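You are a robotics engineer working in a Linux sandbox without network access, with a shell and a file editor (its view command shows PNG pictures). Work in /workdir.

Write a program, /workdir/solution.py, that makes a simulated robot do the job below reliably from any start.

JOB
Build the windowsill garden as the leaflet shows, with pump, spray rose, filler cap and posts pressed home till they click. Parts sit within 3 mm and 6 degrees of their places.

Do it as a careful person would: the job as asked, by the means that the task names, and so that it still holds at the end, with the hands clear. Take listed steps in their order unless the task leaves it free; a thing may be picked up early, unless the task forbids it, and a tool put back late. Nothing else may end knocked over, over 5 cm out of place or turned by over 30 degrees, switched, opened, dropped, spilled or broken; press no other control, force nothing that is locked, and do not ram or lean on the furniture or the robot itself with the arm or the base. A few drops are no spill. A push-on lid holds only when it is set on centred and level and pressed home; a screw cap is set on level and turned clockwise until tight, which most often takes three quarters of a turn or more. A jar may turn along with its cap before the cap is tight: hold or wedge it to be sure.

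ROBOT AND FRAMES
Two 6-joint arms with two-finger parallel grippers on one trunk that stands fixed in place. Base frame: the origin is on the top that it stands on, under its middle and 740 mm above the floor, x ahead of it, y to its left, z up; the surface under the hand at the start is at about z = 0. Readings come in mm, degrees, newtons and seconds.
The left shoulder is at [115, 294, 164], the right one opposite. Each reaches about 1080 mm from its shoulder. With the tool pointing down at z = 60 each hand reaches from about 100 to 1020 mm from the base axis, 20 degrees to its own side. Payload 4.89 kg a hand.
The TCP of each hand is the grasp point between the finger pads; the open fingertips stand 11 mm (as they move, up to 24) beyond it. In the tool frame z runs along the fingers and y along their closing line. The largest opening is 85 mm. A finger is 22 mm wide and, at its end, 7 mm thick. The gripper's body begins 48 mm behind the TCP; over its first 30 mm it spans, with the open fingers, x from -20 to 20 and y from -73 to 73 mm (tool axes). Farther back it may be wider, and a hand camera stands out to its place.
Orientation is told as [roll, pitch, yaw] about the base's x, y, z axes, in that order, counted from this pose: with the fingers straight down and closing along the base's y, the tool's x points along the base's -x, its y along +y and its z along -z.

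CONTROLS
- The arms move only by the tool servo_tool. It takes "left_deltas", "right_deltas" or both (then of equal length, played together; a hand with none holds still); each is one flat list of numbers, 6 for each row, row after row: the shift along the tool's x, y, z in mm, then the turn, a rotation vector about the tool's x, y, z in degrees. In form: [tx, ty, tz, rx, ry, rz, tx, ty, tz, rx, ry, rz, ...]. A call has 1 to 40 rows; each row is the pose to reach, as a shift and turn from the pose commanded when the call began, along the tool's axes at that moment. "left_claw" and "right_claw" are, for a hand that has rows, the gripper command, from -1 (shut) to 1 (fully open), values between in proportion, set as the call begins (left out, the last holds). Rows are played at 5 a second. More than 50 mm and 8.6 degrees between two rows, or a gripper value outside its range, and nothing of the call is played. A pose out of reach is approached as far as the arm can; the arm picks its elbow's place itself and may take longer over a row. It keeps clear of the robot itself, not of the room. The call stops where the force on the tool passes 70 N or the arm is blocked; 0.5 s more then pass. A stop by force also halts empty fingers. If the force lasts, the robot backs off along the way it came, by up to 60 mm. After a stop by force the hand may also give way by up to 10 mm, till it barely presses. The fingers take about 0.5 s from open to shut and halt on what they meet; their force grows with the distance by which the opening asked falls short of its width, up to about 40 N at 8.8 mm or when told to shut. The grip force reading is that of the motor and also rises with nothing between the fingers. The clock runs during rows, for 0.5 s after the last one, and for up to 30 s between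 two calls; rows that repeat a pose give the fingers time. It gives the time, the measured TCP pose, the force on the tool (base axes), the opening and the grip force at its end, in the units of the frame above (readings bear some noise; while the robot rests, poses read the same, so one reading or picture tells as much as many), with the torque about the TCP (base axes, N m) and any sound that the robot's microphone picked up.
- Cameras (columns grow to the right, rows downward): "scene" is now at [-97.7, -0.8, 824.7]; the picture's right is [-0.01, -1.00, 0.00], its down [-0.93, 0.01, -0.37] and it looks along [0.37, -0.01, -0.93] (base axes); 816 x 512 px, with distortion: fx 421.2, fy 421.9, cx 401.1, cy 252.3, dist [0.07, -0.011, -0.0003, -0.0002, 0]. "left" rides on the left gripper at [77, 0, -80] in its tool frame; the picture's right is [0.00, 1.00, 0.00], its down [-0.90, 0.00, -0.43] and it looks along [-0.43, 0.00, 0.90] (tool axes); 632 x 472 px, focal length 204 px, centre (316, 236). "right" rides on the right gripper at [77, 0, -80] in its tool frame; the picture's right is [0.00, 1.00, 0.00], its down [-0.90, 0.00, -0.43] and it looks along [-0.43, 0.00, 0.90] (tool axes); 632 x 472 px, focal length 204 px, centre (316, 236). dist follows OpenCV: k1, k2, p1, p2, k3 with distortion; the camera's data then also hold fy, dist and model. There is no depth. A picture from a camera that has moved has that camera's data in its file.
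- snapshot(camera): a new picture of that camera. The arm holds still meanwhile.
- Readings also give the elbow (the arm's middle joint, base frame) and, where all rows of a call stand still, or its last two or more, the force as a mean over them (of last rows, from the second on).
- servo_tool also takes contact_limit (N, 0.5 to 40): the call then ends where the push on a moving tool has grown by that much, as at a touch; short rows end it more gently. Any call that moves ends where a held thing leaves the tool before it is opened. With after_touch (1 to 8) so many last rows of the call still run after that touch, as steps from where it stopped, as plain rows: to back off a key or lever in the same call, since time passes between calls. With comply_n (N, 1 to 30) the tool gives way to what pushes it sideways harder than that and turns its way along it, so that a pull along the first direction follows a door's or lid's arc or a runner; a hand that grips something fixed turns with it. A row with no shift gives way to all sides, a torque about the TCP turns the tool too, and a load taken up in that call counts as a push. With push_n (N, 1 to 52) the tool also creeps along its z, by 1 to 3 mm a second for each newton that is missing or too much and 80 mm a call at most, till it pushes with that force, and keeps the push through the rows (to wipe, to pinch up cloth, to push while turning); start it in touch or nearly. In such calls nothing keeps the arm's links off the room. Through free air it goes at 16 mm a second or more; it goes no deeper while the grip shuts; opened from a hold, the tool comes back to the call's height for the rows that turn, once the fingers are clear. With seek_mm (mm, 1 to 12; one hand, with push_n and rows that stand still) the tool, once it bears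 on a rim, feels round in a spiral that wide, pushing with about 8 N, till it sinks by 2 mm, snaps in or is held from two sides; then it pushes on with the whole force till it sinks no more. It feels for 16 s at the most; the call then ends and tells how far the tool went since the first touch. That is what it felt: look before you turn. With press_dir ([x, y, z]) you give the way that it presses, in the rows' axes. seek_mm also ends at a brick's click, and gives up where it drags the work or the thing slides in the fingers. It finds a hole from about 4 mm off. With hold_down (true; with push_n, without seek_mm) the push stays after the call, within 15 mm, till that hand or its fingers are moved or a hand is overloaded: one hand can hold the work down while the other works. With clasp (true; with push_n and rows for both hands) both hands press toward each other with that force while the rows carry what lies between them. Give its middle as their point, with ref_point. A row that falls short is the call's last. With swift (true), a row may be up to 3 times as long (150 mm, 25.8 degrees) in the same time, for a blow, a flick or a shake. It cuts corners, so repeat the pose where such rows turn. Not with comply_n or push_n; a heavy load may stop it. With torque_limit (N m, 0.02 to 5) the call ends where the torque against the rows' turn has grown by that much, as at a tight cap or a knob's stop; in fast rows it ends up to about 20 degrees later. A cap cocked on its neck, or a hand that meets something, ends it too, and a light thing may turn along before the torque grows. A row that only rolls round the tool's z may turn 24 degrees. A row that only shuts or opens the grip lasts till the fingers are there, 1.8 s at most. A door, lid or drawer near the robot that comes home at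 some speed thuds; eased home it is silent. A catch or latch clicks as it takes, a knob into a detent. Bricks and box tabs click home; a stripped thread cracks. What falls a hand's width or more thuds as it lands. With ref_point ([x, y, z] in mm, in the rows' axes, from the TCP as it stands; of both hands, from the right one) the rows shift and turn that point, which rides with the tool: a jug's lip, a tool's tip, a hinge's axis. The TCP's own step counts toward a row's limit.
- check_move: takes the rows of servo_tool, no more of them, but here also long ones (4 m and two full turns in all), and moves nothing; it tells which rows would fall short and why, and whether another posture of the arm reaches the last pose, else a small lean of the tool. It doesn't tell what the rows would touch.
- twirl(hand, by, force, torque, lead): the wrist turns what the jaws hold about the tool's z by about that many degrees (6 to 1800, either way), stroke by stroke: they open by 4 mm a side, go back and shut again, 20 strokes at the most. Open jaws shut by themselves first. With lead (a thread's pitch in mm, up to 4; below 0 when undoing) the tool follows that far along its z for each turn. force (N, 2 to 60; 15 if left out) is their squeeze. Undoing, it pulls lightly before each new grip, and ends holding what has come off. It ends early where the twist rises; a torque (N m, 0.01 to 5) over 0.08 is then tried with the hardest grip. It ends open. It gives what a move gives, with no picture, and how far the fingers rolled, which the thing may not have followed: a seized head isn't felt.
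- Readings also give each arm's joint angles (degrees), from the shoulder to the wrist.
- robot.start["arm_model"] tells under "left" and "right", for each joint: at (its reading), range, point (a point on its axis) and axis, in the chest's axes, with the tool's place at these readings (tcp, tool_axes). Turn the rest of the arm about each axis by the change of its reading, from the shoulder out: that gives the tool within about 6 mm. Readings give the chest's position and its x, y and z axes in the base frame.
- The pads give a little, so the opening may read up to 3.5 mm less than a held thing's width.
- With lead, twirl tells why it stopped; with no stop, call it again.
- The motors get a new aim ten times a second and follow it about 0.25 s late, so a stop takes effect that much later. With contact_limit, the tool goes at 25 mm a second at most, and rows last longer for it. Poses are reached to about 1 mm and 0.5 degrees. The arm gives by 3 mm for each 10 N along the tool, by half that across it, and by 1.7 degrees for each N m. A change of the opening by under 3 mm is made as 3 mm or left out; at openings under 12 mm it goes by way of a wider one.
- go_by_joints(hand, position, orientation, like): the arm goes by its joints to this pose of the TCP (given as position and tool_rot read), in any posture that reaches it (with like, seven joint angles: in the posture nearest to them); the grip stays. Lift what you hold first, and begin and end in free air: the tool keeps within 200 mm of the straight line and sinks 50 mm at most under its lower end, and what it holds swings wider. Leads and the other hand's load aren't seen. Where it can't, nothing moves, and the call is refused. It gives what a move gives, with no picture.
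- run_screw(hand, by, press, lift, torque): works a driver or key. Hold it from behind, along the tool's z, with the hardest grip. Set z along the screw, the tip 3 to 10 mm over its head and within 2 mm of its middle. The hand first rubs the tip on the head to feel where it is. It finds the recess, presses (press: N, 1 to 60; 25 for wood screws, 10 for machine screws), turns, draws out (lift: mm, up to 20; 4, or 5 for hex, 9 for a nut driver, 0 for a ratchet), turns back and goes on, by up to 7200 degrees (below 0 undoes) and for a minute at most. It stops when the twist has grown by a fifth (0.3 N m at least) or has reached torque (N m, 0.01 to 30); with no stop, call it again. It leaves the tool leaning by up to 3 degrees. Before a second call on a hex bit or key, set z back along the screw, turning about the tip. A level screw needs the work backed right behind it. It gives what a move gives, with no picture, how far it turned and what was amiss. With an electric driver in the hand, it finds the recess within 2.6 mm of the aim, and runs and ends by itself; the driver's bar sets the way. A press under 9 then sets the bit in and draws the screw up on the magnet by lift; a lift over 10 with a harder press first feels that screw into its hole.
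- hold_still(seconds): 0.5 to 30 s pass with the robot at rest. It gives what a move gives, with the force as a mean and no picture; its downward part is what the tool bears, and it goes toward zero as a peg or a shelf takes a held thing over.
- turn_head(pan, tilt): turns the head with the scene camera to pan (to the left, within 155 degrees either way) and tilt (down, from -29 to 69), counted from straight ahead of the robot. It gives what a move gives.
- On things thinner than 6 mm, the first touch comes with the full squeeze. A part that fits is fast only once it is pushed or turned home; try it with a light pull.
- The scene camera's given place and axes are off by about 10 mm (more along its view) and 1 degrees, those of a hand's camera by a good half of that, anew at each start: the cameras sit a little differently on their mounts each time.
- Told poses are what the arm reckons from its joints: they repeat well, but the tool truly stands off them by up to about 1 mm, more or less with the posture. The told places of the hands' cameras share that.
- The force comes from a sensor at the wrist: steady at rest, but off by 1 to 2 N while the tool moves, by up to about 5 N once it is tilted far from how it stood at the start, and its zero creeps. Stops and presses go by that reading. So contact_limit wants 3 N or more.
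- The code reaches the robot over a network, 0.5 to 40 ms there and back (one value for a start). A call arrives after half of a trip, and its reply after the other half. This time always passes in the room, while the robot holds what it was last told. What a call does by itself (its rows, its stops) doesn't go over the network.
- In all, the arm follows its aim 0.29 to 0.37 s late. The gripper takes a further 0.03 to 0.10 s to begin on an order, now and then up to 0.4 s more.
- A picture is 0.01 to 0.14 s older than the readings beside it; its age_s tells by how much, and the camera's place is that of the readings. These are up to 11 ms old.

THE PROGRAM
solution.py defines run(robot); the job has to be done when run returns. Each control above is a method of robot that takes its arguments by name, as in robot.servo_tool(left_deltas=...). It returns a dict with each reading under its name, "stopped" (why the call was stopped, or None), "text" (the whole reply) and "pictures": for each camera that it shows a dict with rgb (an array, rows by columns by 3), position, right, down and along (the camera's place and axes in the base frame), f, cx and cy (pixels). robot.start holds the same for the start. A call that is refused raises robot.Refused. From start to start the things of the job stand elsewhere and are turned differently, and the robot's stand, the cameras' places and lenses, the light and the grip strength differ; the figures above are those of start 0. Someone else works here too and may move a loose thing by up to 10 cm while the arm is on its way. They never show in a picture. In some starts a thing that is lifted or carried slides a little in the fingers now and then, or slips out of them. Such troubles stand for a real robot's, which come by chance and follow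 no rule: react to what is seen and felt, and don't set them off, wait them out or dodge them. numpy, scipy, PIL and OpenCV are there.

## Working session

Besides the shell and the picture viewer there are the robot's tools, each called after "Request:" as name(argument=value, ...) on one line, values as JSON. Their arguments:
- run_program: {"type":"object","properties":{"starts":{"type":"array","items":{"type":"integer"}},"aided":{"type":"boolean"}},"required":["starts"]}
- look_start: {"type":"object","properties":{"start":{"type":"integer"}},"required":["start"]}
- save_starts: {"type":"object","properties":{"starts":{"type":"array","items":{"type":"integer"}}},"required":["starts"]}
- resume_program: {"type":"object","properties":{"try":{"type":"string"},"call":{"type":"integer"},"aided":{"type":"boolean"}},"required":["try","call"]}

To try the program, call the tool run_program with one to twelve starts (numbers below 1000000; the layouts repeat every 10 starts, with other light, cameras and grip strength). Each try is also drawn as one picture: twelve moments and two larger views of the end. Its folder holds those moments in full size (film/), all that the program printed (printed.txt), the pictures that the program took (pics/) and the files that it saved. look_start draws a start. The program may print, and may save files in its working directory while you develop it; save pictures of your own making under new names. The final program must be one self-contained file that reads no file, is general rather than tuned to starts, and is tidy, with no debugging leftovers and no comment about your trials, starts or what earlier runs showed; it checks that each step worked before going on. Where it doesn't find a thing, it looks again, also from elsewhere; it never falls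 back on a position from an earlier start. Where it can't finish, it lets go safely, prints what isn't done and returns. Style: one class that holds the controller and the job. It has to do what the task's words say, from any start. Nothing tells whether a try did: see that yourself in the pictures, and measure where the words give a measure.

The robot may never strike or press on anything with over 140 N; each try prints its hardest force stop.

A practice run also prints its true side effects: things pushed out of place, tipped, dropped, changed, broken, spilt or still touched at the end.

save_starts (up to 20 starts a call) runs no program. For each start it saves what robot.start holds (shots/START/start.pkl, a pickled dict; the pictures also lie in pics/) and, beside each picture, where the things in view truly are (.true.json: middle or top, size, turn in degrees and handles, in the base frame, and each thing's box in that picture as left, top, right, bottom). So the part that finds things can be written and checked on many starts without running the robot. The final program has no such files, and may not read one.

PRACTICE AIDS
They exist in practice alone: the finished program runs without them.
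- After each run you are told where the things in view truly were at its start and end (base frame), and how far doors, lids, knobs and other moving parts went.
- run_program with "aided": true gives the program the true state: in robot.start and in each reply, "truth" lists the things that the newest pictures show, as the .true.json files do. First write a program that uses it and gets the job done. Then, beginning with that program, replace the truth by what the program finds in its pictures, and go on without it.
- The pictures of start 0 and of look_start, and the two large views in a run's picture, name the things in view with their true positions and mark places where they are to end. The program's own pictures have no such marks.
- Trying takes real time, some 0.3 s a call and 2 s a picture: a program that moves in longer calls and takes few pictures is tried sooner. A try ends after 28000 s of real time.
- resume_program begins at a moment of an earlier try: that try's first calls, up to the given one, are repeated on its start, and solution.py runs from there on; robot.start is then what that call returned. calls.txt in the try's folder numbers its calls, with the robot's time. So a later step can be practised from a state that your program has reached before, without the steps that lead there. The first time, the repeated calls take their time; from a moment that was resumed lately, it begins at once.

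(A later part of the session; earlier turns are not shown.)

```bash
cd /workdir/src && cat 10_class* 20_arm* 30_motion* 40_vision*
```

```text
class GardenBuilder:
    def __init__(self, robot):
        self.robot = robot
        self.state = robot.start
        self.random = np.random.default_rng(0)
        self.mount = {hand: np.eye(4) for hand in HANDS}
        self.table_tone = {}
        self.things = []
        self.ghosts = []
        self.carried = None
        self.heard = ''
        self.views = []
        self.sought = []
        self.table = self.tank = None

    # ------------------------------------------------------------------ arm model

    @staticmethod
    def mirror(hand):
        return np.diag([1.0, 1.0 if hand == 'right' else -1.0, 1.0, 1.0])

    def links(self, hand, joints):
        """The poses of shoulder, upper arm, forearm, wrist and tool for a stack of joint angles."""
        q = np.atleast_2d(joints).T
        shoulder = shift(*SHOULDER) @ turn('z', q[0])
        upper = shoulder @ turn('y', q[1])
        fore = upper @ shift(z=UPPER_ARM) @ turn('y', q[2])
        wrist = fore @ shift(0, WRIST_SIDE, FOREARM) @ turn('y', -q[3])
        tool = wrist @ shift(WRIST_LINK) @ turn('x', 90 - q[4]) @ turn('z', -q[5]) @ DOWNWARD @ shift(z=HAND_LENGTH)
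        side = self.mirror(hand)
        return [side @ shoulder, side @ upper, side @ fore, side @ wrist, side @ tool @ side]

    def postures(self, hand, poses):
        """The joint angles that put the tool at each pose; NaN where it is out of reach."""
        side = self.mirror(hand)
        poses = side @ np.reshape(poses, (-1, 4, 4)) @ side
        centre = poses[:, :3, 3] - HAND_LENGTH * poses[:, :3, 2] - SHOULDER
        with np.errstate(invalid='ignore'):
            radial = np.sqrt(centre[:, 0] ** 2 + centre[:, 1] ** 2 - WRIST_SIDE ** 2)
            pan = np.degrees(np.arctan2(centre[:, 1], centre[:, 0]) - np.arctan2(WRIST_SIDE, radial))
            rest = turn('z', -pan) @ poses @ DOWNWARD
            pitch = np.arctan2(rest[:, 0, 2], rest[:, 2, 2])
            out, up = radial - WRIST_LINK * np.cos(pitch), centre[:, 2] + WRIST_LINK * np.sin(pitch)
            elbow = np.arccos((out ** 2 + up ** 2 - UPPER_ARM ** 2 - FOREARM ** 2) / (2 * UPPER_ARM * FOREARM))
            lift = np.arctan2(out, up) - np.arctan2(FOREARM * np.sin(elbow), UPPER_ARM + FOREARM * np.cos(elbow))
            joints = np.degrees(np.stack([np.radians(wrap(pan)), lift, elbow, lift + elbow - pitch,
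                                          np.arccos(np.clip(-rest[:, 1, 2], -1, 1)),
                                          -np.arctan2(rest[:, 1, 0], rest[:, 1, 1])], 1))
            joints[~((joints >= JOINT_LOW) & (joints <= JOINT_HIGH)).all(1) | (radial < 40)] = np.nan
        return joints

    @staticmethod
    def hand_balls(opening):
        """Balls that cover the fingers, the gripper's body and the camera, in the tool frame."""
        tip, inner = fingertip(opening), opening / 2
        finger = np.r_[balls([-7.5, inner + 3.5, tip - 3.5], [7.5, inner + 3.5, tip - 3.5], 3.8, 3),
                       balls([-4.5, inner + 6.5, tip - 13], [-4.5, inner + 6.5, tip - 35], 7, 3),
                       balls([4.5, inner + 6.5, tip - 13], [4.5, inner + 6.5, tip - 35], 7, 3),
                       [[0, inner + 16, tip - 54, 16], [0, 52, -72, 21], [0, 18, -72, 24]]]
        body = np.r_[balls([0, 0, -115], [0, 0, -185], 42, 3), [[-42, 0, -105, 28], [81, 0, -100, 22], [52, 0, -114, 14]]]
        return np.r_[finger, finger * [1, -1, 1, 1], body]

    def arm_balls(self, hand, joints, opening, load=None):
        """Centres and radii of the balls that cover shoulder, upper arm, forearm, wrist and hand."""
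        covers = [np.r_[balls([0, 0, -90], [0, 0, 0], 66, 3), balls([0, 50, 0], [0, 150, 0], 62, 3)],
                  np.r_[balls([0, 138, 60], [0, 138, 365], 52, 7), balls([0, 25, 425], [0, 145, 425], 60, 3)],
                  np.r_[[[0, 7, 55, 54]], balls([0, 7, 105], [0, 7, 345], 43, 6)],
                  np.r_[balls([0, -140, 0], [0, -45, 0], 43, 3), balls([-20, 0, 0], [105, 0, 0], 44, 4)],
                  np.r_[self.hand_balls(opening), balls([0, 0, -220], [0, 0, -260], 43, 2)]]
        if load is not None:
            covers[-1] = np.r_[covers[-1], load]
        return [(carry(link, cover[:, :3]), cover[:, 3]) for link, cover in zip(self.links(hand, joints), covers)]

    def clearance(self, hand, joints, blocks, opening=FULL_OPENING, load=None, floor=0.0, beside=PARKED):
        """The least gap to the blocks, the floor and the robot itself, for each set of joint angles.

        beside is the posture of the other arm.
        """
        shoulder, upper, fore, wrist, tool = self.arm_balls(hand, joints, opening, load)
        others = self.arm_balls(self.other(hand), beside, FULL_OPENING)
        centres = np.concatenate([part[0] for part in (upper, fore, wrist, tool)], 1)
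        radii = np.concatenate([part[1] for part in (upper, fore, wrist, tool)])
        # The links get more room than the fingers.
        radii = radii + np.where(radii > 30, 10.0, 0.0)
        gaps = [(distance_to_blocks(centres, blocks).min(-1) - radii).min(-1),
                (distance_to_blocks(shoulder[0][:, -1], blocks) - shoulder[1][-1]).min(-1),
                (centres[..., 2] - radii).min(-1) - floor,
                gap_between(centres, radii, np.concatenate([part[0] for part in others], 1),
                            np.concatenate([part[1] for part in others])) - 15]
        for outer, inner in ((tool, fore), (tool, upper), (tool, shoulder), (wrist, upper), (wrist, shoulder),
                             (fore, shoulder)):
            gaps.append(gap_between(*outer, *inner) - 6)
        return np.min(gaps, 0)

    # ------------------------------------------------------------------ planning

    @staticmethod
    def between(start, end, step=2.0):
        count = int(np.abs((end - start) * JOINT_WEIGHT).max() / step) + 2
        return np.linspace(start, end, count)

    def plan(self, hand, start, goal, blocks, opening, load):
        """Corner points of a clear way through joint space, or None."""
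        def gaps(joints):
            return self.clearance(hand, joints, blocks, opening, load, PART_HEIGHT, self.joints(self.other(hand)))

        ends = gaps([start, goal])

        def free(a, b):
            way = self.between(a, b, 1.0)
            # Close to an end that lies in a narrow place, the way may be as narrow as that end.
            needed = np.full(len(way), TRAVEL_MARGIN)
            for end, gap in zip((start, goal), ends):
                needed = np.minimum(needed, gap - 0.5 + np.abs((way - end) * JOINT_WEIGHT).max(1))
            radial = UPPER_ARM * np.sin(np.radians(way[:, 1])) + FOREARM * np.sin(np.radians(way[:, 1] + way[:, 2]))
            if (radial + WRIST_LINK * np.cos(np.radians(way[:, 1] + way[:, 2] - way[:, 3]))).min() < 35:
                return False
            return all((gaps(way[k::4]) >= needed[k::4]).all() for k in range(min(4, len(way))))

        def raised(joints, height):
            """The posture with the tool at that height, drawn in toward the shoulder if need be."""
            pose = self.links(hand, joints)[-1][0]
            inward = carry(self.mirror(hand), [SHOULDER])[0, :2] - pose[:2, 3]
            for drawn in (0, 40, 90, 160):
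                lifted = shift(*(inward * drawn / norm(inward)), max(height - pose[2, 3], 0)) @ pose
                found = self.postures(hand, lifted)[0]
                if np.isfinite(found).all():
                    return found
            return joints

        for height in (-np.inf, 130, 170, 220, 280, 350, 430, 520):
            way = [start, raised(start, height), raised(goal, height), goal]
            if all(free(a, b) for a, b in zip(way, way[1:])):
                return self.straighten(way, free)
        trees = [[(start, None)], [(goal, None)]]
        for attempt in range(1500):
            aim = self.random.uniform(JOINT_LOW, JOINT_HIGH)
            aim[3:5] = np.clip([aim[1] + aim[2], 90] + self.random.normal(0, 25, 2), JOINT_LOW[3:5], JOINT_HIGH[3:5])
            for second, tree in enumerate(trees[::1 - 2 * (attempt % 2)]):
                spans = norm((np.array([node[0] for node in tree]) - aim) * JOINT_WEIGHT)
                near = int(spans.argmin())
                if not second:
                    aim = tree[near][0] + (aim - tree[near][0]) * min(1.0, self.random.uniform(5, 35) / spans[near])
                if not free(tree[near][0], aim):
                    break
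                tree.append((aim, near))
            else:
                halves = [[], []]
                for half, tree in zip(halves, trees):
                    index = len(tree) - 1
                    while index is not None:
                        half.append(tree[index][0])
                        index = tree[index][1]
                return self.straighten(halves[0][::-1] + halves[1][1:], free)
        return None

    @staticmethod
    def straighten(way, free):
        kept, index = [way[0]], 0
        while index < len(way) - 1:
            index = next(k for k in range(len(way) - 1, index, -1) if k == index + 1 or free(way[index], way[k]))
            kept.append(way[index])
        return kept

    # ------------------------------------------------------------------ readings and motion

    @staticmethod
    def other(hand):
        return 'left' if hand == 'right' else 'right'

    def tool(self, hand):
        pose = shift(*self.state[hand + '_position'])
        pose[:3, :3] = Rotation.from_euler('xyz', self.state[hand + '_tool_rot'], degrees=True).as_matrix()
        return pose @ DOWNWARD

    def joints(self, hand):
        return np.delete(np.array(self.state[hand + '_joint angles'], float), 2)

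    def opening(self, hand):
        return float(self.state[hand + '_finger_gap'])

    def force(self, hand):
        return np.array(self.state.get(hand + '_mean force', self.state[hand + '_ft_force']), float)

    def play(self, hand, poses, opening=None, **options):
        """Plays tool poses as the rows of servo_tool; tells why it was stopped, or None."""
        for first in range(0, len(poses), 40):
            origin = inverse(self.tool(hand))
            rows = np.array([untwist(origin @ pose) for pose in poses[first:first + 40]])
            if norm(rows[0, :3]) > 50 or norm(rows[0, 3:]) > 8.5:
                return 'fell behind'
            call = {hand + '_deltas': [round(float(value), 3) for value in rows.ravel()]}
            if opening is not None:
                call[hand + '_claw'] = float(np.clip(2 * opening / FULL_OPENING - 1, -1, 1))
            self.state = self.robot.servo_tool(**call, **options)
            self.heard += self.state['text']
            if self.state['stopped']:
                return self.state['stopped']
        return None

    def glide(self, hand, goal, step=20.0, **options):
        """Moves the tool along a straight line."""
        start = self.tool(hand)
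        move = untwist(inverse(start) @ goal)
        count = int(max(norm(move[:3]) / step, norm(move[3:]) / 5.0)) + 1
        return self.play(hand, [start @ twist(move * k / count) for k in range(1, count + 1)] + [goal], **options)

    def set_opening(self, hand, opening, rows=4):
        return self.play(hand, [self.tool(hand)] * rows, opening)

    def follow(self, hand, way, pace):
        """Moves along corner points in joint space, easing into each; pace is the longest row in mm."""
        rows = []
        for start, end in zip(way, way[1:]):
            joints = self.between(start, end, 0.5)
            poses = self.links(hand, joints)[-1]
            steps = np.array([untwist(inverse(a) @ b) for a, b in zip(poses, poses[1:])])
            effort = np.max([norm(steps[:, :3]) / pace, norm(steps[:, 3:]) / 7.0,
                             np.abs(np.diff(joints, axis=0)).max(1) / 9.0], 0)
            done = np.r_[0, np.cumsum(effort)]
            speeds = np.r_[0.35, 0.7, np.ones(max(int(done[-1]) - 1, 0)), 0.7, 0.35]
            shares = np.interp(np.cumsum(speeds) / speeds.sum() * done[-1], done, np.linspace(0, 1, len(done)))
            rows += list(self.links(hand, start + shares[:, None] * (end - start))[-1])
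        return self.play(hand, rows + rows[-1:])

    def travel(self, hand, goal, load=None):
        """Takes the tool to a pose on a way that is clear of all that is known."""
        target = self.postures(hand, goal)[0]
        for _ in range(3 if np.isfinite(target).all() else 0):
            way = self.plan(hand, self.joints(hand), target, self.obstacles(), self.opening(hand), load)
            if way is None:
                break
            stopped = self.follow(hand, way, 45.0 if load is None else 35.0)
            error = untwist(inverse(self.tool(hand)) @ goal)
            if stopped and load is not None and stopped != 'fell behind':
                break
            if norm(error[:3]) < 3 and norm(error[3:]) < 1.5:
                return True
        return False

    def parked(self, hand, posture=PARKED):
        return np.abs(self.joints(hand) - posture).max() < 3

    def park(self, hand, posture=PARKED):
        return self.parked(hand, posture) or self.travel(hand, self.links(hand, posture)[-1][0])

    def rise(self, hand):
        """Lifts a hand straight out of surroundings that are not known yet."""
        pose = self.tool(hand)
        inward = carry(self.mirror(hand), [SHOULDER])[0, :2] - pose[:2, 3]
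        drawn = inward * max(1 - 560 / norm(inward), 0)
        self.glide(hand, shift(z=max(340 - pose[2, 3], 0)) @ pose, 40)
        self.glide(hand, shift(*drawn, 470 - pose[2, 3]) @ pose, 40)

    # ------------------------------------------------------------------ pictures and model fitting

    def make_view(self, hand, picture):
        axes = np.stack([picture[name] for name in ('right', 'down', 'along')], 1)
        told = shift(*picture['position'])
        told[:3, :3] = Rotation.from_matrix(axes).as_matrix()
        return SimpleNamespace(hand=hand, told=told, tool=self.tool(hand), opening=self.opening(hand),
                               joints={name: self.joints(name) for name in HANDS},
                               focal=np.array([picture['f'], picture.get('fy', picture['f'])]),
                               centre=np.array([picture['cx'], picture['cy']]) - 0.5,
                               lens=np.array(picture.get('dist', np.zeros(5)), float),
                               rgb=np.array(picture['rgb']), maps={})

    def snap(self, hand):
        self.views.append(self.make_view(hand, self.robot.snapshot(camera=hand)['pictures'][hand]))
        return self.views[-1]

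    def camera(self, view):
        return view.told @ self.mount[view.hand]

    def project(self, view, points, camera=None):
        """Pixel places of points; far outside the picture for those behind the camera."""
        camera = self.camera(view) if camera is None else camera
        local = (points - camera[:3, 3]) @ camera[:3, :3]
        flat = np.where(local[..., 2:] > 5, local[..., :2] / np.maximum(local[..., 2:], 5), 9.0)
        if view.lens.any():
            squared = np.minimum((flat ** 2).sum(-1, keepdims=True), 4.0)
            flat = flat * (1 + view.lens[0] * squared + view.lens[1] * squared ** 2)
        return flat * view.focal + view.centre

    @staticmethod
    def sample(image, pixels):
        """An image's values at pixel places of any array shape."""
        flat = np.reshape(pixels, (-1, 2)).astype(np.float32)
        padded = np.resize(flat, (len(flat) // 1024 + 1, 1024, 2))
        values = cv2.remap(image, padded, None, cv2.INTER_LINEAR, borderMode=cv2.BORDER_REPLICATE)
        return values.reshape((-1,) + image.shape[2:])[:len(flat)].reshape(pixels.shape[:-1] + image.shape[2:])

    @staticmethod
    def contrast(view):
        """The picture as brightness and two stressed colour differences, smoothed."""
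        if 'contrast' not in view.maps:
            mix = np.array([[0.33, 0.34, 0.33], [0.7, -0.7, 0.0], [0.3, 0.3, -0.6]], np.float32)
            view.maps['contrast'] = cv2.GaussianBlur(view.rgb.astype(np.float32) @ mix.T, (0, 0), 0.6)
        return view.maps['contrast']

    def unhidden(self, view):
        """The mask of the pixels that are clear of the hand's own fingers."""
        height, width = view.rgb.shape[:2]
        if 'fingers' not in view.maps:
            mask = np.zeros((height, width), np.uint8)
            mask[3:-3, 3:-3] = 1
            tip, inner = fingertip(view.opening), view.opening / 2
            pieces = [[(x, y, z) for x in (-12.5, 12.5) for y in (inner - 1.5, inner + 14) for z in (tip + 1.5, tip - 40)],
                      [(x, y, z) for x in (-20, 20) for y, z in ((inner - 2, tip - 38), (inner + 32, tip - 42),
                                                                 (75, -75), (10, -70))],
                      [(x, y, z) for x in (-38, 38) for y in (0, 40) for z in (-72, -90)] + [(0, 0, -46), (0, 30, -46)]]
            for piece in pieces:
                for side in (-1, 1):
                    corners = self.project(view, carry(view.tool, np.multiply(piece, [1, side, 1])))
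                    cv2.fillConvexPoly(mask, cv2.convexHull(corners.round().astype(np.int32)), 0)
            view.maps['fingers'] = mask
        return view.maps['fingers']

    def uncovered(self, view, pixels):
        return self.sample(self.unhidden(view), pixels) > 0

    @staticmethod
    def outline(form, eye):
        """The edges of a shape that can be seen from a point, both in the shape's own frame."""
        edges = [form.edges]
        for low_radius, bottom, high_radius, top in form.cones:
            slope = (high_radius - low_radius) / (top - bottom)
            cosine = (low_radius + slope * (eye[2] - bottom)) / max(norm(eye[:2]), 1e-6)
            if abs(cosine) < 0.9:
                for angle in np.arctan2(eye[1], eye[0]) + np.arccos(cosine) * np.array([-1, 1]):
                    out = np.array([np.cos(angle), np.sin(angle), 0])
                    edges.append(line(low_radius * out + bottom * UP, high_radius * out + top * UP))
        edges = np.concatenate(edges)
        if form.hollow:
            return edges
        rays = eye - edges[:, :3]
        steps = np.r_[np.arange(2.0, 30, 2.0), np.arange(30.0, 150, 3.0)][:, None]
        depth = distance_to_blocks(edges[:, None, :3] + steps * (rays / norm(rays)[:, None])[:, None], form.blocks)
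        return edges[depth.min(axis=(1, 2)) > -0.4]

    def in_sight(self, view, points, blocks):
        """Whether points lie in the picture with none of the blocks before them."""
        seen = self.uncovered(view, self.project(view, points))
        if len(blocks) and seen.any():
            eye = self.camera(view)[:3, 3]
            rays = points[seen][:, None] + np.linspace(0.02, 0.9, 28)[:, None] * (eye - points[seen])[:, None]
            near = distance_to_blocks(rays[::6], blocks).min(axis=(0, 1)) < 40
            if near.any():
                seen[seen] = distance_to_blocks(rays, blocks[near]).min(axis=(1, 2)) > 0.0
        return seen

    def match_edges(self, view, pose, form, reach, blocks=()):
        """Looks across each visible edge of a shape for the nearest strong edge in the picture."""
        edges = self.outline(form, carry(inverse(pose), [self.camera(view)[:3, 3]])[0])
        edges = edges[self.in_sight(view, carry(pose, edges[:, :3]), blocks)]
        pixels = self.project(view, carry(pose, edges[:, :3]))
        along = self.project(view, carry(pose, edges[:, :3] + edges[:, 3:])) - pixels
        along /= np.maximum(norm(along), 1e-6)[:, None]
        across = along[:, ::-1] * [-1, 1]
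        offsets = np.arange(-reach - 1.5, reach + 1.6, 0.5)
        places = (pixels[:, None, None] + across[:, None, None] * offsets[:, None, None]
                  + along[:, None, None] * np.array([-1.2, 0, 1.2])[:, None])
        profile = self.sample(self.contrast(view), places).mean(2)
        level = profile[..., 0].mean(1, keepdims=True) + 40
        strength = norm(profile[:, 2:] - profile[:, :-2]) / level
        before, here, after = strength[:, :-2], strength[:, 1:-1], strength[:, 2:]
        merit = np.where((here >= before) & (here > after), here / (here + 0.08), 0)
        merit = merit * np.exp(-0.5 * (offsets[2:-2] / (0.6 * reach + 0.3)) ** 2)
        rows, best = np.arange(len(edges)), merit.argmax(1)
        before, here, after = before[rows, best], here[rows, best], after[rows, best]
        found = offsets[2:-2][best] + 0.25 * (after - before) / np.maximum(2 * here - before - after, 1e-6)
        weight = np.where(merit[rows, best] > 0, here ** 2 / (here ** 2 + 0.025 ** 2), 0)
        found = np.where(weight > 0, found, 0)
        return SimpleNamespace(view=view, points=edges[:, :3], pixels=pixels + across * found[:, None], across=across,
                               weight=weight, offset=found)

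    def misfit(self, match, pose, camera=None, softness=0.6):
        """Weighted pixel distances to the matched edges, with large ones softened."""
        away = ((self.project(match.view, carry(pose, match.points), camera) - match.pixels) * match.across).sum(1)
        return np.sign(away) * np.sqrt(match.weight * np.log1p((away / softness) ** 2))

    def fit(self, views, pose, form, spread, reaches=(5, 3, 1.5), ignored=(), axes=None):
        """Fits a shape's pose to the pictures; also tells the share of its edges that the pictures bear out.

        spread is the doubt about each of the three shifts and turns, along the base's axes or the given ones.
        """
        frame = shift(*pose[:3, 3])
        if axes is not None:
            frame[:3, :3] = axes[:3, :3]
        spread, local = np.array(spread, float), inverse(frame) @ pose
        free = np.eye(6)[spread > 0] * spread

        def posed(values):
            return frame @ twist(values @ free) @ local

        def matched(values, reach):
            return [self.match_edges(view, posed(values), form, reach, blocks) for view, blocks in zip(views, screens)]

        values, screens = np.zeros(len(free)), [self.screens(view, *ignored) for view in views]
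        for reach in reaches:
            matches = matched(values, reach)
            values = least_squares(lambda trial: np.concatenate(
                [trial] + [self.misfit(match, posed(trial), None, 0.3 * reach) for match in matches]),
                values, max_nfev=12).x
        return posed(values), self.support(matched(values, 1.5))

    def edge_map(self, view, slack):
        """For eight directions, how much more of an edge lies within slack pixels than is usual nearby."""
        if ('edges', slack) not in view.maps:
            image = cv2.GaussianBlur(self.contrast(view), (0, 0), 0.55)
            level = cv2.blur(image[..., 0], (9, 9)) + 40
            dx, dy = (cv2.Sobel(image, cv2.CV_32F, a, 1 - a, scale=1 / 8) for a in (1, 0))
            xx, xy, yy = (cv2.GaussianBlur((a * b).sum(-1), (0, 0), 0.7) for a, b in ((dx, dx), (dx, dy), (dy, dy)))
            disc = cv2.getStructuringElement(cv2.MORPH_ELLIPSE, (2 * slack + 1,) * 2)
            layers = []
            for angle in np.arange(8) * np.pi / 8:
                cos, sin = float(np.cos(angle)), float(np.sin(angle))
                along = np.sqrt(np.maximum(cos * cos * xx + 2 * cos * sin * xy + sin * sin * yy, 0))
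                across = np.sqrt(np.maximum(xx + yy - along ** 2, 0))
                strength = np.maximum(across - 1.5 * along, 0) / level
                layer = cv2.dilate(strength / (strength + 0.015), disc)
                layers.append(layer - 0.7 * cv2.GaussianBlur(layer, (0, 0), 5 + slack))
            view.maps['edges', slack] = (np.array(layers) * 125).astype(np.int8)
        return view.maps['edges', slack]

    def edge_evidence(self, view, poses, edges, slack):
        """For each pose, the summed edge strength along the given edges and the number of them in the picture."""
        total, count = [], []
        layers = self.edge_map(view, slack)
        for first in range(0, len(poses), 4000):
            some = poses[first:first + 4000]
            pixels = self.project(view, carry(some, edges[:, :3]))
            along = self.project(view, carry(some, edges[:, :3] + edges[:, 3:])) - pixels
            layer = np.rint(np.arctan2(along[..., 1], along[..., 0]) * 8 / np.pi).astype(int) % 8
            seen = self.uncovered(view, pixels)
            column, row = np.moveaxis(np.rint(pixels * seen[..., None]).astype(int), -1, 0)
            total.append((layers[layer, row, column] * seen).sum(1, dtype=float) / 125)
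            count.append(seen.sum(1))
        return np.concatenate(total), np.concatenate(count)

    def rate(self, views, poses, edges, slack):
        total, count = np.sum([self.edge_evidence(view, poses, edges, slack) for view in views], 0)
        return total / (count + 0.7 * len(edges))

    def search(self, views, form, centre, reach, step, yaw_step, slack, by_colour=False):
        """The likeliest upright poses of a shape within reach (x, y, yaw) of a pose, best first."""
        def around(pose, halves, steps):
            axes = [np.arange(-int(half / by), int(half / by) + 1) * by for half, by in zip(halves, steps)]
            return pose @ flat_poses(*[axis.ravel() for axis in np.meshgrid(*axes)])

        steps = np.array([step, step, yaw_step])
        poses = around(centre, reach, steps)
        if by_colour:
            spots = carry(poses, np.linspace(form.paint.min(0), form.paint.max(0), 7))
            colour = sum(self.sample(self.tint(view, form.colour), self.project(view, spots))
                         * self.uncovered(view, self.project(view, spots)).astype(np.float32) for view in views)
            poses = poses[np.argsort(-np.sqrt(colour).sum(1))[:8000]]
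        rating, found = self.rate(views, poses, form.marks, slack), []
        for _ in range(6):
            best = poses[rating.argmax()]
            rating[(norm(poses[:, :2, 3] - best[:2, 3]) < 2.5 * step)
                   & (poses[:, :2, 0] @ best[:2, 0] > np.cos(np.radians(2.5 * yaw_step)))] = -1
            fine = around(best, steps, steps / 3)
            fine_rating = self.rate(views, fine, form.marks, slack - 2)
            found.append((fine_rating.max(), fine[fine_rating.argmax()]))
        return [pose for _, pose in sorted(found, key=lambda one: -one[0])]

    def calibrate(self, views, things, reaches):
        """Fits both cameras' mounts and the places of upright things to the same pictures."""
        scale = np.array([6.0, 6.0, 10.0, 0.8, 0.8, 0.8])
        for reach in reaches:
            matches = [(index, self.match_edges(view, thing.pose, SHAPES[thing.kind], reach, self.screens(view, thing)))
                       for index, thing in enumerate(things) for view in views]

            def unpack(values):
                return ({hand: twist(part * scale) for hand, part in zip(HANDS, values[:12].reshape(2, 6))},
                        [thing.pose @ flat_poses(*part) for thing, part in zip(things, values[12:].reshape(-1, 3))])

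            def misfits(values):
                mounts, poses = unpack(values)
                return np.concatenate([values[:12], values[12:] / 20] + [
                    self.misfit(match, poses[index], match.view.told @ mounts[match.view.hand], 0.3 * reach)
                    for index, match in matches if len(match.points)])

            start = np.concatenate([untwist(self.mount[hand]) / scale for hand in HANDS] + [np.zeros(3 * len(things))])
            self.mount, poses = unpack(least_squares(misfits, start, max_nfev=8).x)
            for thing, pose in zip(things, poses):
                thing.pose = pose
        for view in views:
            view.maps.pop('fingers', None)
        return {hand: self.support([match for _, match in matches if match.view.hand == hand]) for hand in HANDS}

    @staticmethod
    def support(matches):
        """The share of the matched edges that lie where they were looked for."""
        shares = np.concatenate([[]] + [match.weight * np.exp(-0.5 * match.offset ** 2) for match in matches])
        return shares.sum() / (len(shares) + 3)
```

```bash
cd /workdir/src && cat 45_detect* 50_world* 55_survey*
```

```text
    # ------------------------------------------------------------------ finding things

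    def balance(self, views, table):
        """Takes the table's colour as each camera sees it."""
        grid = carry(table.pose, [(x, y, 0) for x in range(-600, 601, 40) for y in range(-440, 441, 40)])
        for hand in HANDS:
            seen = np.concatenate([self.sample(view.rgb, self.project(view, grid[self.in_sight(view, grid, ())]))
                                   for view in views if view.hand == hand])
            tone = np.log(seen[seen.max(1) < max(245, np.percentile(seen.max(1), 20))] + 12.0)
            self.table_tone[hand] = np.float32(np.median(tone - tone.mean(1, keepdims=True), 0))

    def tint(self, view, colour):
        """How much each pixel has of a colour; the step from the table to a thing of that colour is about 1."""
        if colour not in view.maps:
            tones = np.log(cv2.GaussianBlur(view.rgb, (0, 0), 0.6) + np.float32(12)) - self.table_tone[view.hand]
            red, green, blue = np.moveaxis(tones, -1, 0)
            hues = red - green, blue - (red + green) / 2
            share = np.prod([np.clip(np.minimum(hue - low, high - hue) / 0.16 + 0.5, 0, 1)
                             for hue, (low, high) in zip(hues, COLOURS[colour])], 0)
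            view.maps[colour] = np.uint8(50 * np.maximum(share * (5.6 - green) / 0.7 if colour == 'black' else share, 0))
        return view.maps[colour] / np.float32(50)

    def fill(self, view, pose, form):
        """How much more of its colour lies within a shape's outline than just around it."""
        pixels = self.project(view, carry(pose, form.paint))
        band = int(np.clip(np.ptp(pixels, axis=0).min() / 6, 2, 8))
        low = np.clip(pixels.min(0) - band - 2, 0, view.rgb.shape[1::-1]).astype(int)
        high = np.clip(pixels.max(0) + band + 3, 0, view.rgb.shape[1::-1]).astype(int)
        if (high - low).min() < 3:
            return 0.0
        window = np.s_[low[1]:high[1], low[0]:high[0]]
        inside = np.zeros(high[::-1] - low[::-1], np.uint8)
        cv2.fillConvexPoly(inside, cv2.convexHull(((pixels - low) * 8).astype(np.int32)), 1, cv2.LINE_8, 3)
        around = cv2.dilate(inside, np.ones((2 * band + 1,) * 2, np.uint8)) - inside
        tint, clear = self.tint(view, form.colour)[window], self.unhidden(view)[window]
        inside, around = inside * clear, around * clear
        return np.clip((tint * inside).sum() / (inside.sum() + 1.0) - (tint * around).sum() / (around.sum() + 1.0), 0, 0.85)

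    def witnesses(self, views, pose, form, *ignored):
        """The nearest few views that show most of a shape."""
        points = carry(pose, (form.paint[::len(form.paint) // 12 + 1] + form.middle) / 2 + UP)
        ranges = [norm(self.camera(view)[:3, 3] - points.mean(0)) for view in views]
        found = [(distance, view) for distance, view in sorted(zip(ranges, views), key=lambda pair: pair[0])
                 if self.in_sight(view, points, self.screens(view, *ignored)).mean() > 0.6]
        return [view for distance, view in found[:4] if distance < 1.7 * found[0][0]]

    def settle(self, views, pose, form, *ignored, reaches=(4, 3, 2, 1.5)):
        """Fits a resting shape to the pictures; gives its pose and how well they bear it out."""
        spin = 0 if form.round and abs(pose[2, 2]) > 0.99 else 8
        pose, support = self.fit(views, pose, form, (6, 6, 0, 0, 0, spin), reaches, ignored)
        if form.colour is None:
            return pose, support
        return pose, (support + np.mean([self.fill(view, pose, form) for view in views])) / 2

    def hints(self, views, form, stance, places):
        """For places on the table, how much the pictures speak for a shape there."""
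        middle, sizes = carry(stance, [form.middle])[0], np.ptp(form.paint, axis=0)
        compass = circle(1.0, 0)[::2, :2]
        total, weights = np.zeros(len(places)), np.full(len(places), 0.05)
        for view in views:
            eye = self.camera(view)[:3, 3]
            ranges = norm(places + middle - eye)
            near = self.in_sight(view, places + middle, ()) & (ranges < 800)
            if not near.any():
                continue
            if form.colour:
                pixels = self.project(view, places[near] + middle)[:, None]
                inner, outer = (self.sample(self.tint(view, form.colour), pixels + compass * (
                    size * view.focal[0] / ranges[near])[:, None, None]).mean(1)
                    for size in (0.3 * sizes.min(), 0.9 * sizes.max()))
                values = np.clip(inner - outer, -0.3, 1.5)
            else:
                toward = np.degrees(np.arctan2(*(eye - places[near]).T[1::-1]))
                edges = self.outline(form, np.array([400.0, 0, 500]))[::2]
                poses = flat_poses(*places[near].T[:2], toward, places[0, 2])
                values = self.edge_evidence(view, poses, edges, 1 + (eye[2] < 350))[0] / len(edges)
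            weight = np.minimum(350 / ranges[near], 1) ** 2
            total[near] += weight * values
            weights[near] += weight
        return total / weights

    def lay(self, views, form, stance, place):
        """The few poses near a place in which a resting shape best meets the pictures."""
        offsets = np.array([shift(x, y) for x in range(-15, 16, 3) for y in range(-15, 16, 3)])
        spots = form.middle + 0.7 * (form.paint[::len(form.paint) // 16 + 1] - form.middle)
        found = []
        for yaw in [0] if form.round and abs(stance[2, 2]) > 0.99 else range(0, 360, 12):
            pose = flat_poses(*place[:2], yaw, place[2]) @ stance
            poses, rating = offsets @ pose, 0
            for view in views:
                eye = carry(inverse(pose), [self.camera(view)[:3, 3]])[0]
                edges = self.outline(form, eye)[::2]
                rating = rating + self.edge_evidence(view, poses, edges, 1 + (norm(eye) < 350))[0] / len(edges)
                if form.colour:
                    rating += self.sample(self.tint(view, form.colour), self.project(view, carry(poses, spots))).mean(1) / 3.5
            found.append((rating.max(), poses[rating.argmax()]))
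        return [pose for _, pose in sorted(found, key=lambda one: -one[0])[:4]]

    def sightings(self, views, kind, places, stances, ignored=()):
        """The poses that a kind of part may have among the places, with their scores, best first."""
        form, found = SHAPES[kind], []
        for stance in stances:
            rating = self.hints(views, form, stance, places)
            least = max(0.4 * rating.max(initial=0), 0.1 if form.colour else 0.04)
            for _ in range(8):
                if rating.max(initial=0) < least:
                    break
                place = places[rating.argmax()]
                rating[norm(places - place) < 30] = 0
                seeing = self.witnesses(views, shift(*place) @ stance, form, *ignored)
                if seeing:
                    found.append(max((self.settle(seeing, pose, form, *ignored)[::-1]
                                      for pose in self.lay(seeing, form, stance, place)), key=lambda one: one[0]))
        return sorted(found, key=lambda one: -one[0])
    # ------------------------------------------------------------------ what is known of the surroundings

    @staticmethod
    def blocks_of(kind, pose):
        """Upright blocks that cover a thing at a pose."""
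        blocks = SHAPES[kind].blocks.copy()
        middles = carry(pose, np.c_[blocks[:, :2], blocks[:, 6:].mean(1)])
        half = np.c_[blocks[:, 3:5], (blocks[:, 7] - blocks[:, 6]) / 2]
        yaw = heading(pose)
        if tilt_of(pose) > 8:
            yaw = np.degrees(np.arctan2(pose[1, 2], pose[0, 2]))
            half[:, :2] += blocks[:, 5:6]
            half = half @ np.abs(turn('z', -yaw) @ pose)[:3, :3].T
            blocks[:, 5] = 0
        return np.c_[middles[:, :2], np.full(len(blocks), yaw), half[:, :2], blocks[:, 5],
                     middles[:, 2] - half[:, 2], middles[:, 2] + half[:, 2]]

    def solids(self, *ignored):
        kept = [thing for thing in self.things if not any(thing is other for other in ignored)]
        return np.concatenate([MAST] + [self.blocks_of(thing.kind, thing.pose) for thing in kept])

    def obstacles(self, *ignored):
        """Lost things still count where they were; until the table is found, so does all low space ahead."""
        if self.table is None:
            return np.r_[MAST, [block(1000, 0, 650, 1500, 0, 420)]]
        return np.concatenate([self.solids(self.carried, *ignored)]
                              + [self.blocks_of(ghost.kind, ghost.pose) for ghost in self.ghosts])

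    def screens(self, view, *ignored):
        """All that may hide something in a picture, the arms included."""
        if 'arms' not in view.maps:
            view.maps['arms'] = np.array([
                drum(0.9 * radius, z - 0.8 * radius, z + 0.8 * radius, x, y) for hand in HANDS
                for centres, radii in self.arm_balls(hand, view.joints[hand], FULL_OPENING)[:4 + (hand != view.hand)]
                for (x, y, z), radius in zip(centres[0], radii) if radius > 15])
        return np.r_[self.solids(*ignored), view.maps['arms']]

    def add(self, kind, pose):
        self.things.append(SimpleNamespace(kind=kind, form=SHAPES[kind], pose=pose, seat=None))
        if not self.missing(kind):
            self.ghosts = [ghost for ghost in self.ghosts if ghost.kind != kind]
        return self.things[-1]

    def lose(self, thing):
        self.things = [other for other in self.things if other is not thing]
        self.ghosts.append(thing)

    def all_of(self, kind):
        return [thing for thing in self.things if thing.kind == kind]

    def free_places(self, step, gap, *ignored):
        """A grid of places on the table that keep a gap from all that is known."""
        places = carry(self.table.pose, [(x, y, 0) for x in range(-620, 621, step) for y in range(-470, 471, step)])
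        blocks = np.r_[self.solids(*ignored), [drum(70, 0, 100, SHOULDER[0], side * SHOULDER[1]) for side in (-1, 1)]]
        blocks = blocks[blocks[:, 6] < 40]
        return np.concatenate([some[distance_to_blocks(some + 8 * UP, blocks).min(1) > gap]
                               for some in np.array_split(places, len(places) // 4000 + 1)])

    # ------------------------------------------------------------------ looking around

    def look_at(self, point, distance, hands=HANDS, ignored=()):
        """Takes a picture of a point from a side that it has not been seen from; None if there is no way to."""
        earlier = np.array([self.camera(view)[:3, 3] - point for view in self.views] + [1e4 * UP])
        earlier = earlier[norm(earlier) < 1.6 * distance]
        choices = []
        for hand in hands:
            yaw, pitch, stretch = (axis.ravel() for axis in np.meshgrid(np.arange(0, 360, 20), [-50, -25, 0, 20],
                                                                        [1.0, 1.3, 1.7]))
            poses = turn('z', yaw) @ turn('y', pitch) @ DOWNWARD
            sights = poses[:, :3, :3] @ SIGHT
            eyes = point - sights * (distance * stretch)[:, None]
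            poses[:, :3, 3] = eyes - poses[:, :3, :3] @ CAMERA
            joints = self.postures(hand, poses)
            for k in np.flatnonzero(np.isfinite(joints).all(1)):
                sameness = (-earlier @ sights[k] / norm(earlier)).max(initial=0.6)
                choices.append((np.abs((joints[k] - self.joints(hand)) * JOINT_WEIGHT).max() / 80 + 4 * stretch[k]
                                + abs(pitch[k]) / 60 + 8 * sameness + (not self.parked(self.other(hand))),
                                hand, poses[k], joints[k], eyes[k]))
        blocks, solids = self.obstacles(), self.solids(*ignored)
        for _, hand, pose, joints, eye in sorted(choices, key=lambda choice: choice[0])[:200]:
            if (distance_to_blocks(np.linspace(point, eye, 40)[3:], solids).min() > 3
                    and self.clearance(hand, joints, blocks, floor=PART_HEIGHT)[0] > TRAVEL_MARGIN + 5):
                self.park(self.other(hand))
                if self.travel(hand, pose):
                    return self.snap(hand)
        return None

    def overview(self, turned):
        """Pictures all round from high up, with each hand in turn."""
        for hand in HANDS:
            self.park(self.other(hand))
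            side = self.mirror(hand)
            for x, yaw, pitch in ((480, -75, 0), (480, 0, -22), (480, 80, 0), (400, 140, 8)):
                pose = shift(x, -150 - 2 * turned, 470) @ turn('z', yaw + turned) @ turn('y', pitch) @ DOWNWARD
                self.travel(hand, side @ pose @ side)
                self.snap(hand)

    def find_workplace(self):
        """Finds tank, deck, table and leaflet in the pictures so far, and sets the cameras right by them."""
        views, self.things, self.table = self.views, [], None
        self.mount = {hand: np.eye(4) for hand in HANDS}
        for kind in ('tank', 'deck'):
            self.add(kind, self.search(views, SHAPES[kind], shift(450, -50), (350, 560, 90), 16, 6, 4)[0])
        if min(self.calibrate(views, self.things, (8, 6, 4, 3, 2, 1.5)).values()) < 0.55:
            return False
        self.tank = self.things[0]
        # The tank stands toward the back of the table.
        poses = np.array([self.search(views, SHAPES['table'], self.tank.pose @ turn('z', flip) @ shift(y=-130),
                                      (120, 100, 10), 15, 2, 4)[0] for flip in (0, 180)])
        self.table = self.add('table', poses[self.rate(views, poses, SHAPES['table'].marks, 2).argmax()])
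        self.add('leaflet', self.search(views, SHAPES['leaflet'], self.table.pose @ shift(0, 200), (520, 200, 24),
                                        16, 6, 4)[0])
        self.calibrate(views, self.things, (4, 3, 2, 1.5))
        self.balance(views, self.table)
        return True

    def find_large(self, kind):
        """Finds the bar or the holder, looking from elsewhere as long as the pictures leave a doubt."""
        form = SHAPES[kind]
        for _ in range(8):
            poses = self.search(self.views, form, self.table.pose, (620, 470, 90), 14, 6 if form.colour else 10, 4,
                                form.colour is not None)
            seen = [(self.witnesses(self.views, pose, form), pose) for pose in poses]
            pose, score = max([self.settle(views, pose, form) for views, pose in seen if views] + [(None, 0)],
                              key=lambda one: one[1])
            if score > SURE:
                return self.add(kind, pose)
            self.look_at(self.least_seen(), 420)
        return None

    def least_seen(self):
        """The middle of the free part of the table that the pictures so far show worst."""
        places = self.free_places(50, 15) + 20 * UP
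        seen = sum(self.in_sight(view, places, self.screens(view)) * (300 / norm(places - self.camera(view)[:3, 3])) ** 3
                   for view in self.views) + sum(norm(places - point) < 150 for point in self.sought)
        want = (norm(places[:, None] - places) < 180) @ (1 / (0.15 + seen))
        self.sought.append(places[want.argmax()])
        return self.sought[-1]

    def missing(self, kind):
        return len(self.all_of(kind)) < SHAPES[kind].count

    def find_small(self, places, kinds, fallen):
        """Adds the missing parts that a close picture surely shows, and gives the places of doubtful sightings."""
        found = []
        for kind in filter(self.missing, kinds):
            stances = SHAPES[kind].stances if fallen else SHAPES[kind].stances[kind == 'pump':][:1]
            found += [(score, kind, pose) for score, pose in self.sightings(self.views, kind, places, stances)]
        doubts = []
        for score, kind, pose in sorted(found, key=lambda one: -one[0]):
            middle = carry(pose, [SHAPES[kind].middle])[0]
            taken = distance_to_blocks(middle, self.solids()).min() < 8 or any(norm(middle - other) < 25 for other in doubts)
            if self.missing(kind) and score > 0.35 and not taken:
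                nearest = self.witnesses(self.views, pose, SHAPES[kind])[:1]
                if score > SURE and any(norm(self.camera(view)[:3, 3] - middle) < CLOSE for view in nearest):
                    self.add(kind, pose)
                elif len(doubts) < sum(SHAPES[kind].count - len(self.all_of(kind)) for kind in kinds):
                    doubts.append(middle)
        return doubts

    def hunt(self, kinds, fallen=False, rounds=12):
        """Looks at doubtful sightings and badly seen places until no part of these kinds is missing."""
        self.sought = []
        for _ in range(rounds):
            doubts = self.find_small(self.free_places(5, 6), kinds, fallen)
            if not any(map(self.missing, kinds)):
                return True
            doubts = doubts or [carry(ghost.pose, [ghost.form.middle])[0] for ghost in self.ghosts if ghost.kind in kinds]
            doubts = [point for point in doubts if sum(norm(point - other) < 30 for other in self.sought) < 3]
            known = len(self.views)
            for point in sorted(doubts, key=lambda place: place[1]):
                if not any(norm(self.camera(view)[:3, 3] - point) < CLOSE - 30
                           and self.in_sight(view, point[None], self.screens(view))[0] for view in self.views[known:]):
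                    self.look_at(point, 230)
            self.sought += doubts
            if not doubts:
                self.look_at(self.least_seen(), 330)
        return False

    def orient(self, thing, evidence):
        """Turns a thing's pose by half a turn if the pictures speak more for that."""
        thing.pose = max((thing.pose, thing.pose @ turn('z', 180)), key=evidence)

    def find_posts(self, holder):
        form = SHAPES['post']
        poses = [holder.pose @ shift(x, 0, 32 - POST_FOOT) for x in (-50, 0, 50)]
        fits = [self.settle(self.witnesses(self.views, pose, form), pose, form, reaches=(2, 1.5)) for pose in poses]
        for pose, _ in sorted(fits, key=lambda one: -one[1])[:2]:
            self.add('post', pose)

    def survey(self):
        """Finds everything on the table and calibrates the hand cameras on tank and deck."""
        for hand in HANDS:
            self.rise(hand)
        for turned in (0, 30, -30):
            self.overview(turned)
            if self.find_workplace():
                break
        else:
            return False
        deck, holder = self.all_of('deck')[0], self.find_large('holder')
        if holder is None:
            return False
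        self.find_posts(holder)
        for hand in HANDS[::-1]:
            for thing, height, count in ((self.tank, 50, 4), (deck, 15, 1)):
                for _ in range(count):
                    self.look_at(thing.pose[:3, 3] + height * UP, 220, [hand], [thing])
        self.orient(self.tank, lambda pose: sum(self.fill(view, pose, self.tank.form) for view in self.views
                                                if carry(inverse(pose), [self.camera(view)[:3, 3]])[0, 1] < -120))
        self.orient(deck, lambda pose: self.support([self.match_edges(view, pose, DECK_FITTINGS, 1.5)
                                                     for view in self.witnesses(self.views, pose, deck.form, deck)]))
        self.calibrate(self.views, [self.tank, deck, holder], (3, 2, 1.5, 1.5))
        self.tank.seat = np.eye(4)
        self.find_large('bar')
        self.hunt(SMALL_PARTS)
        return True
```

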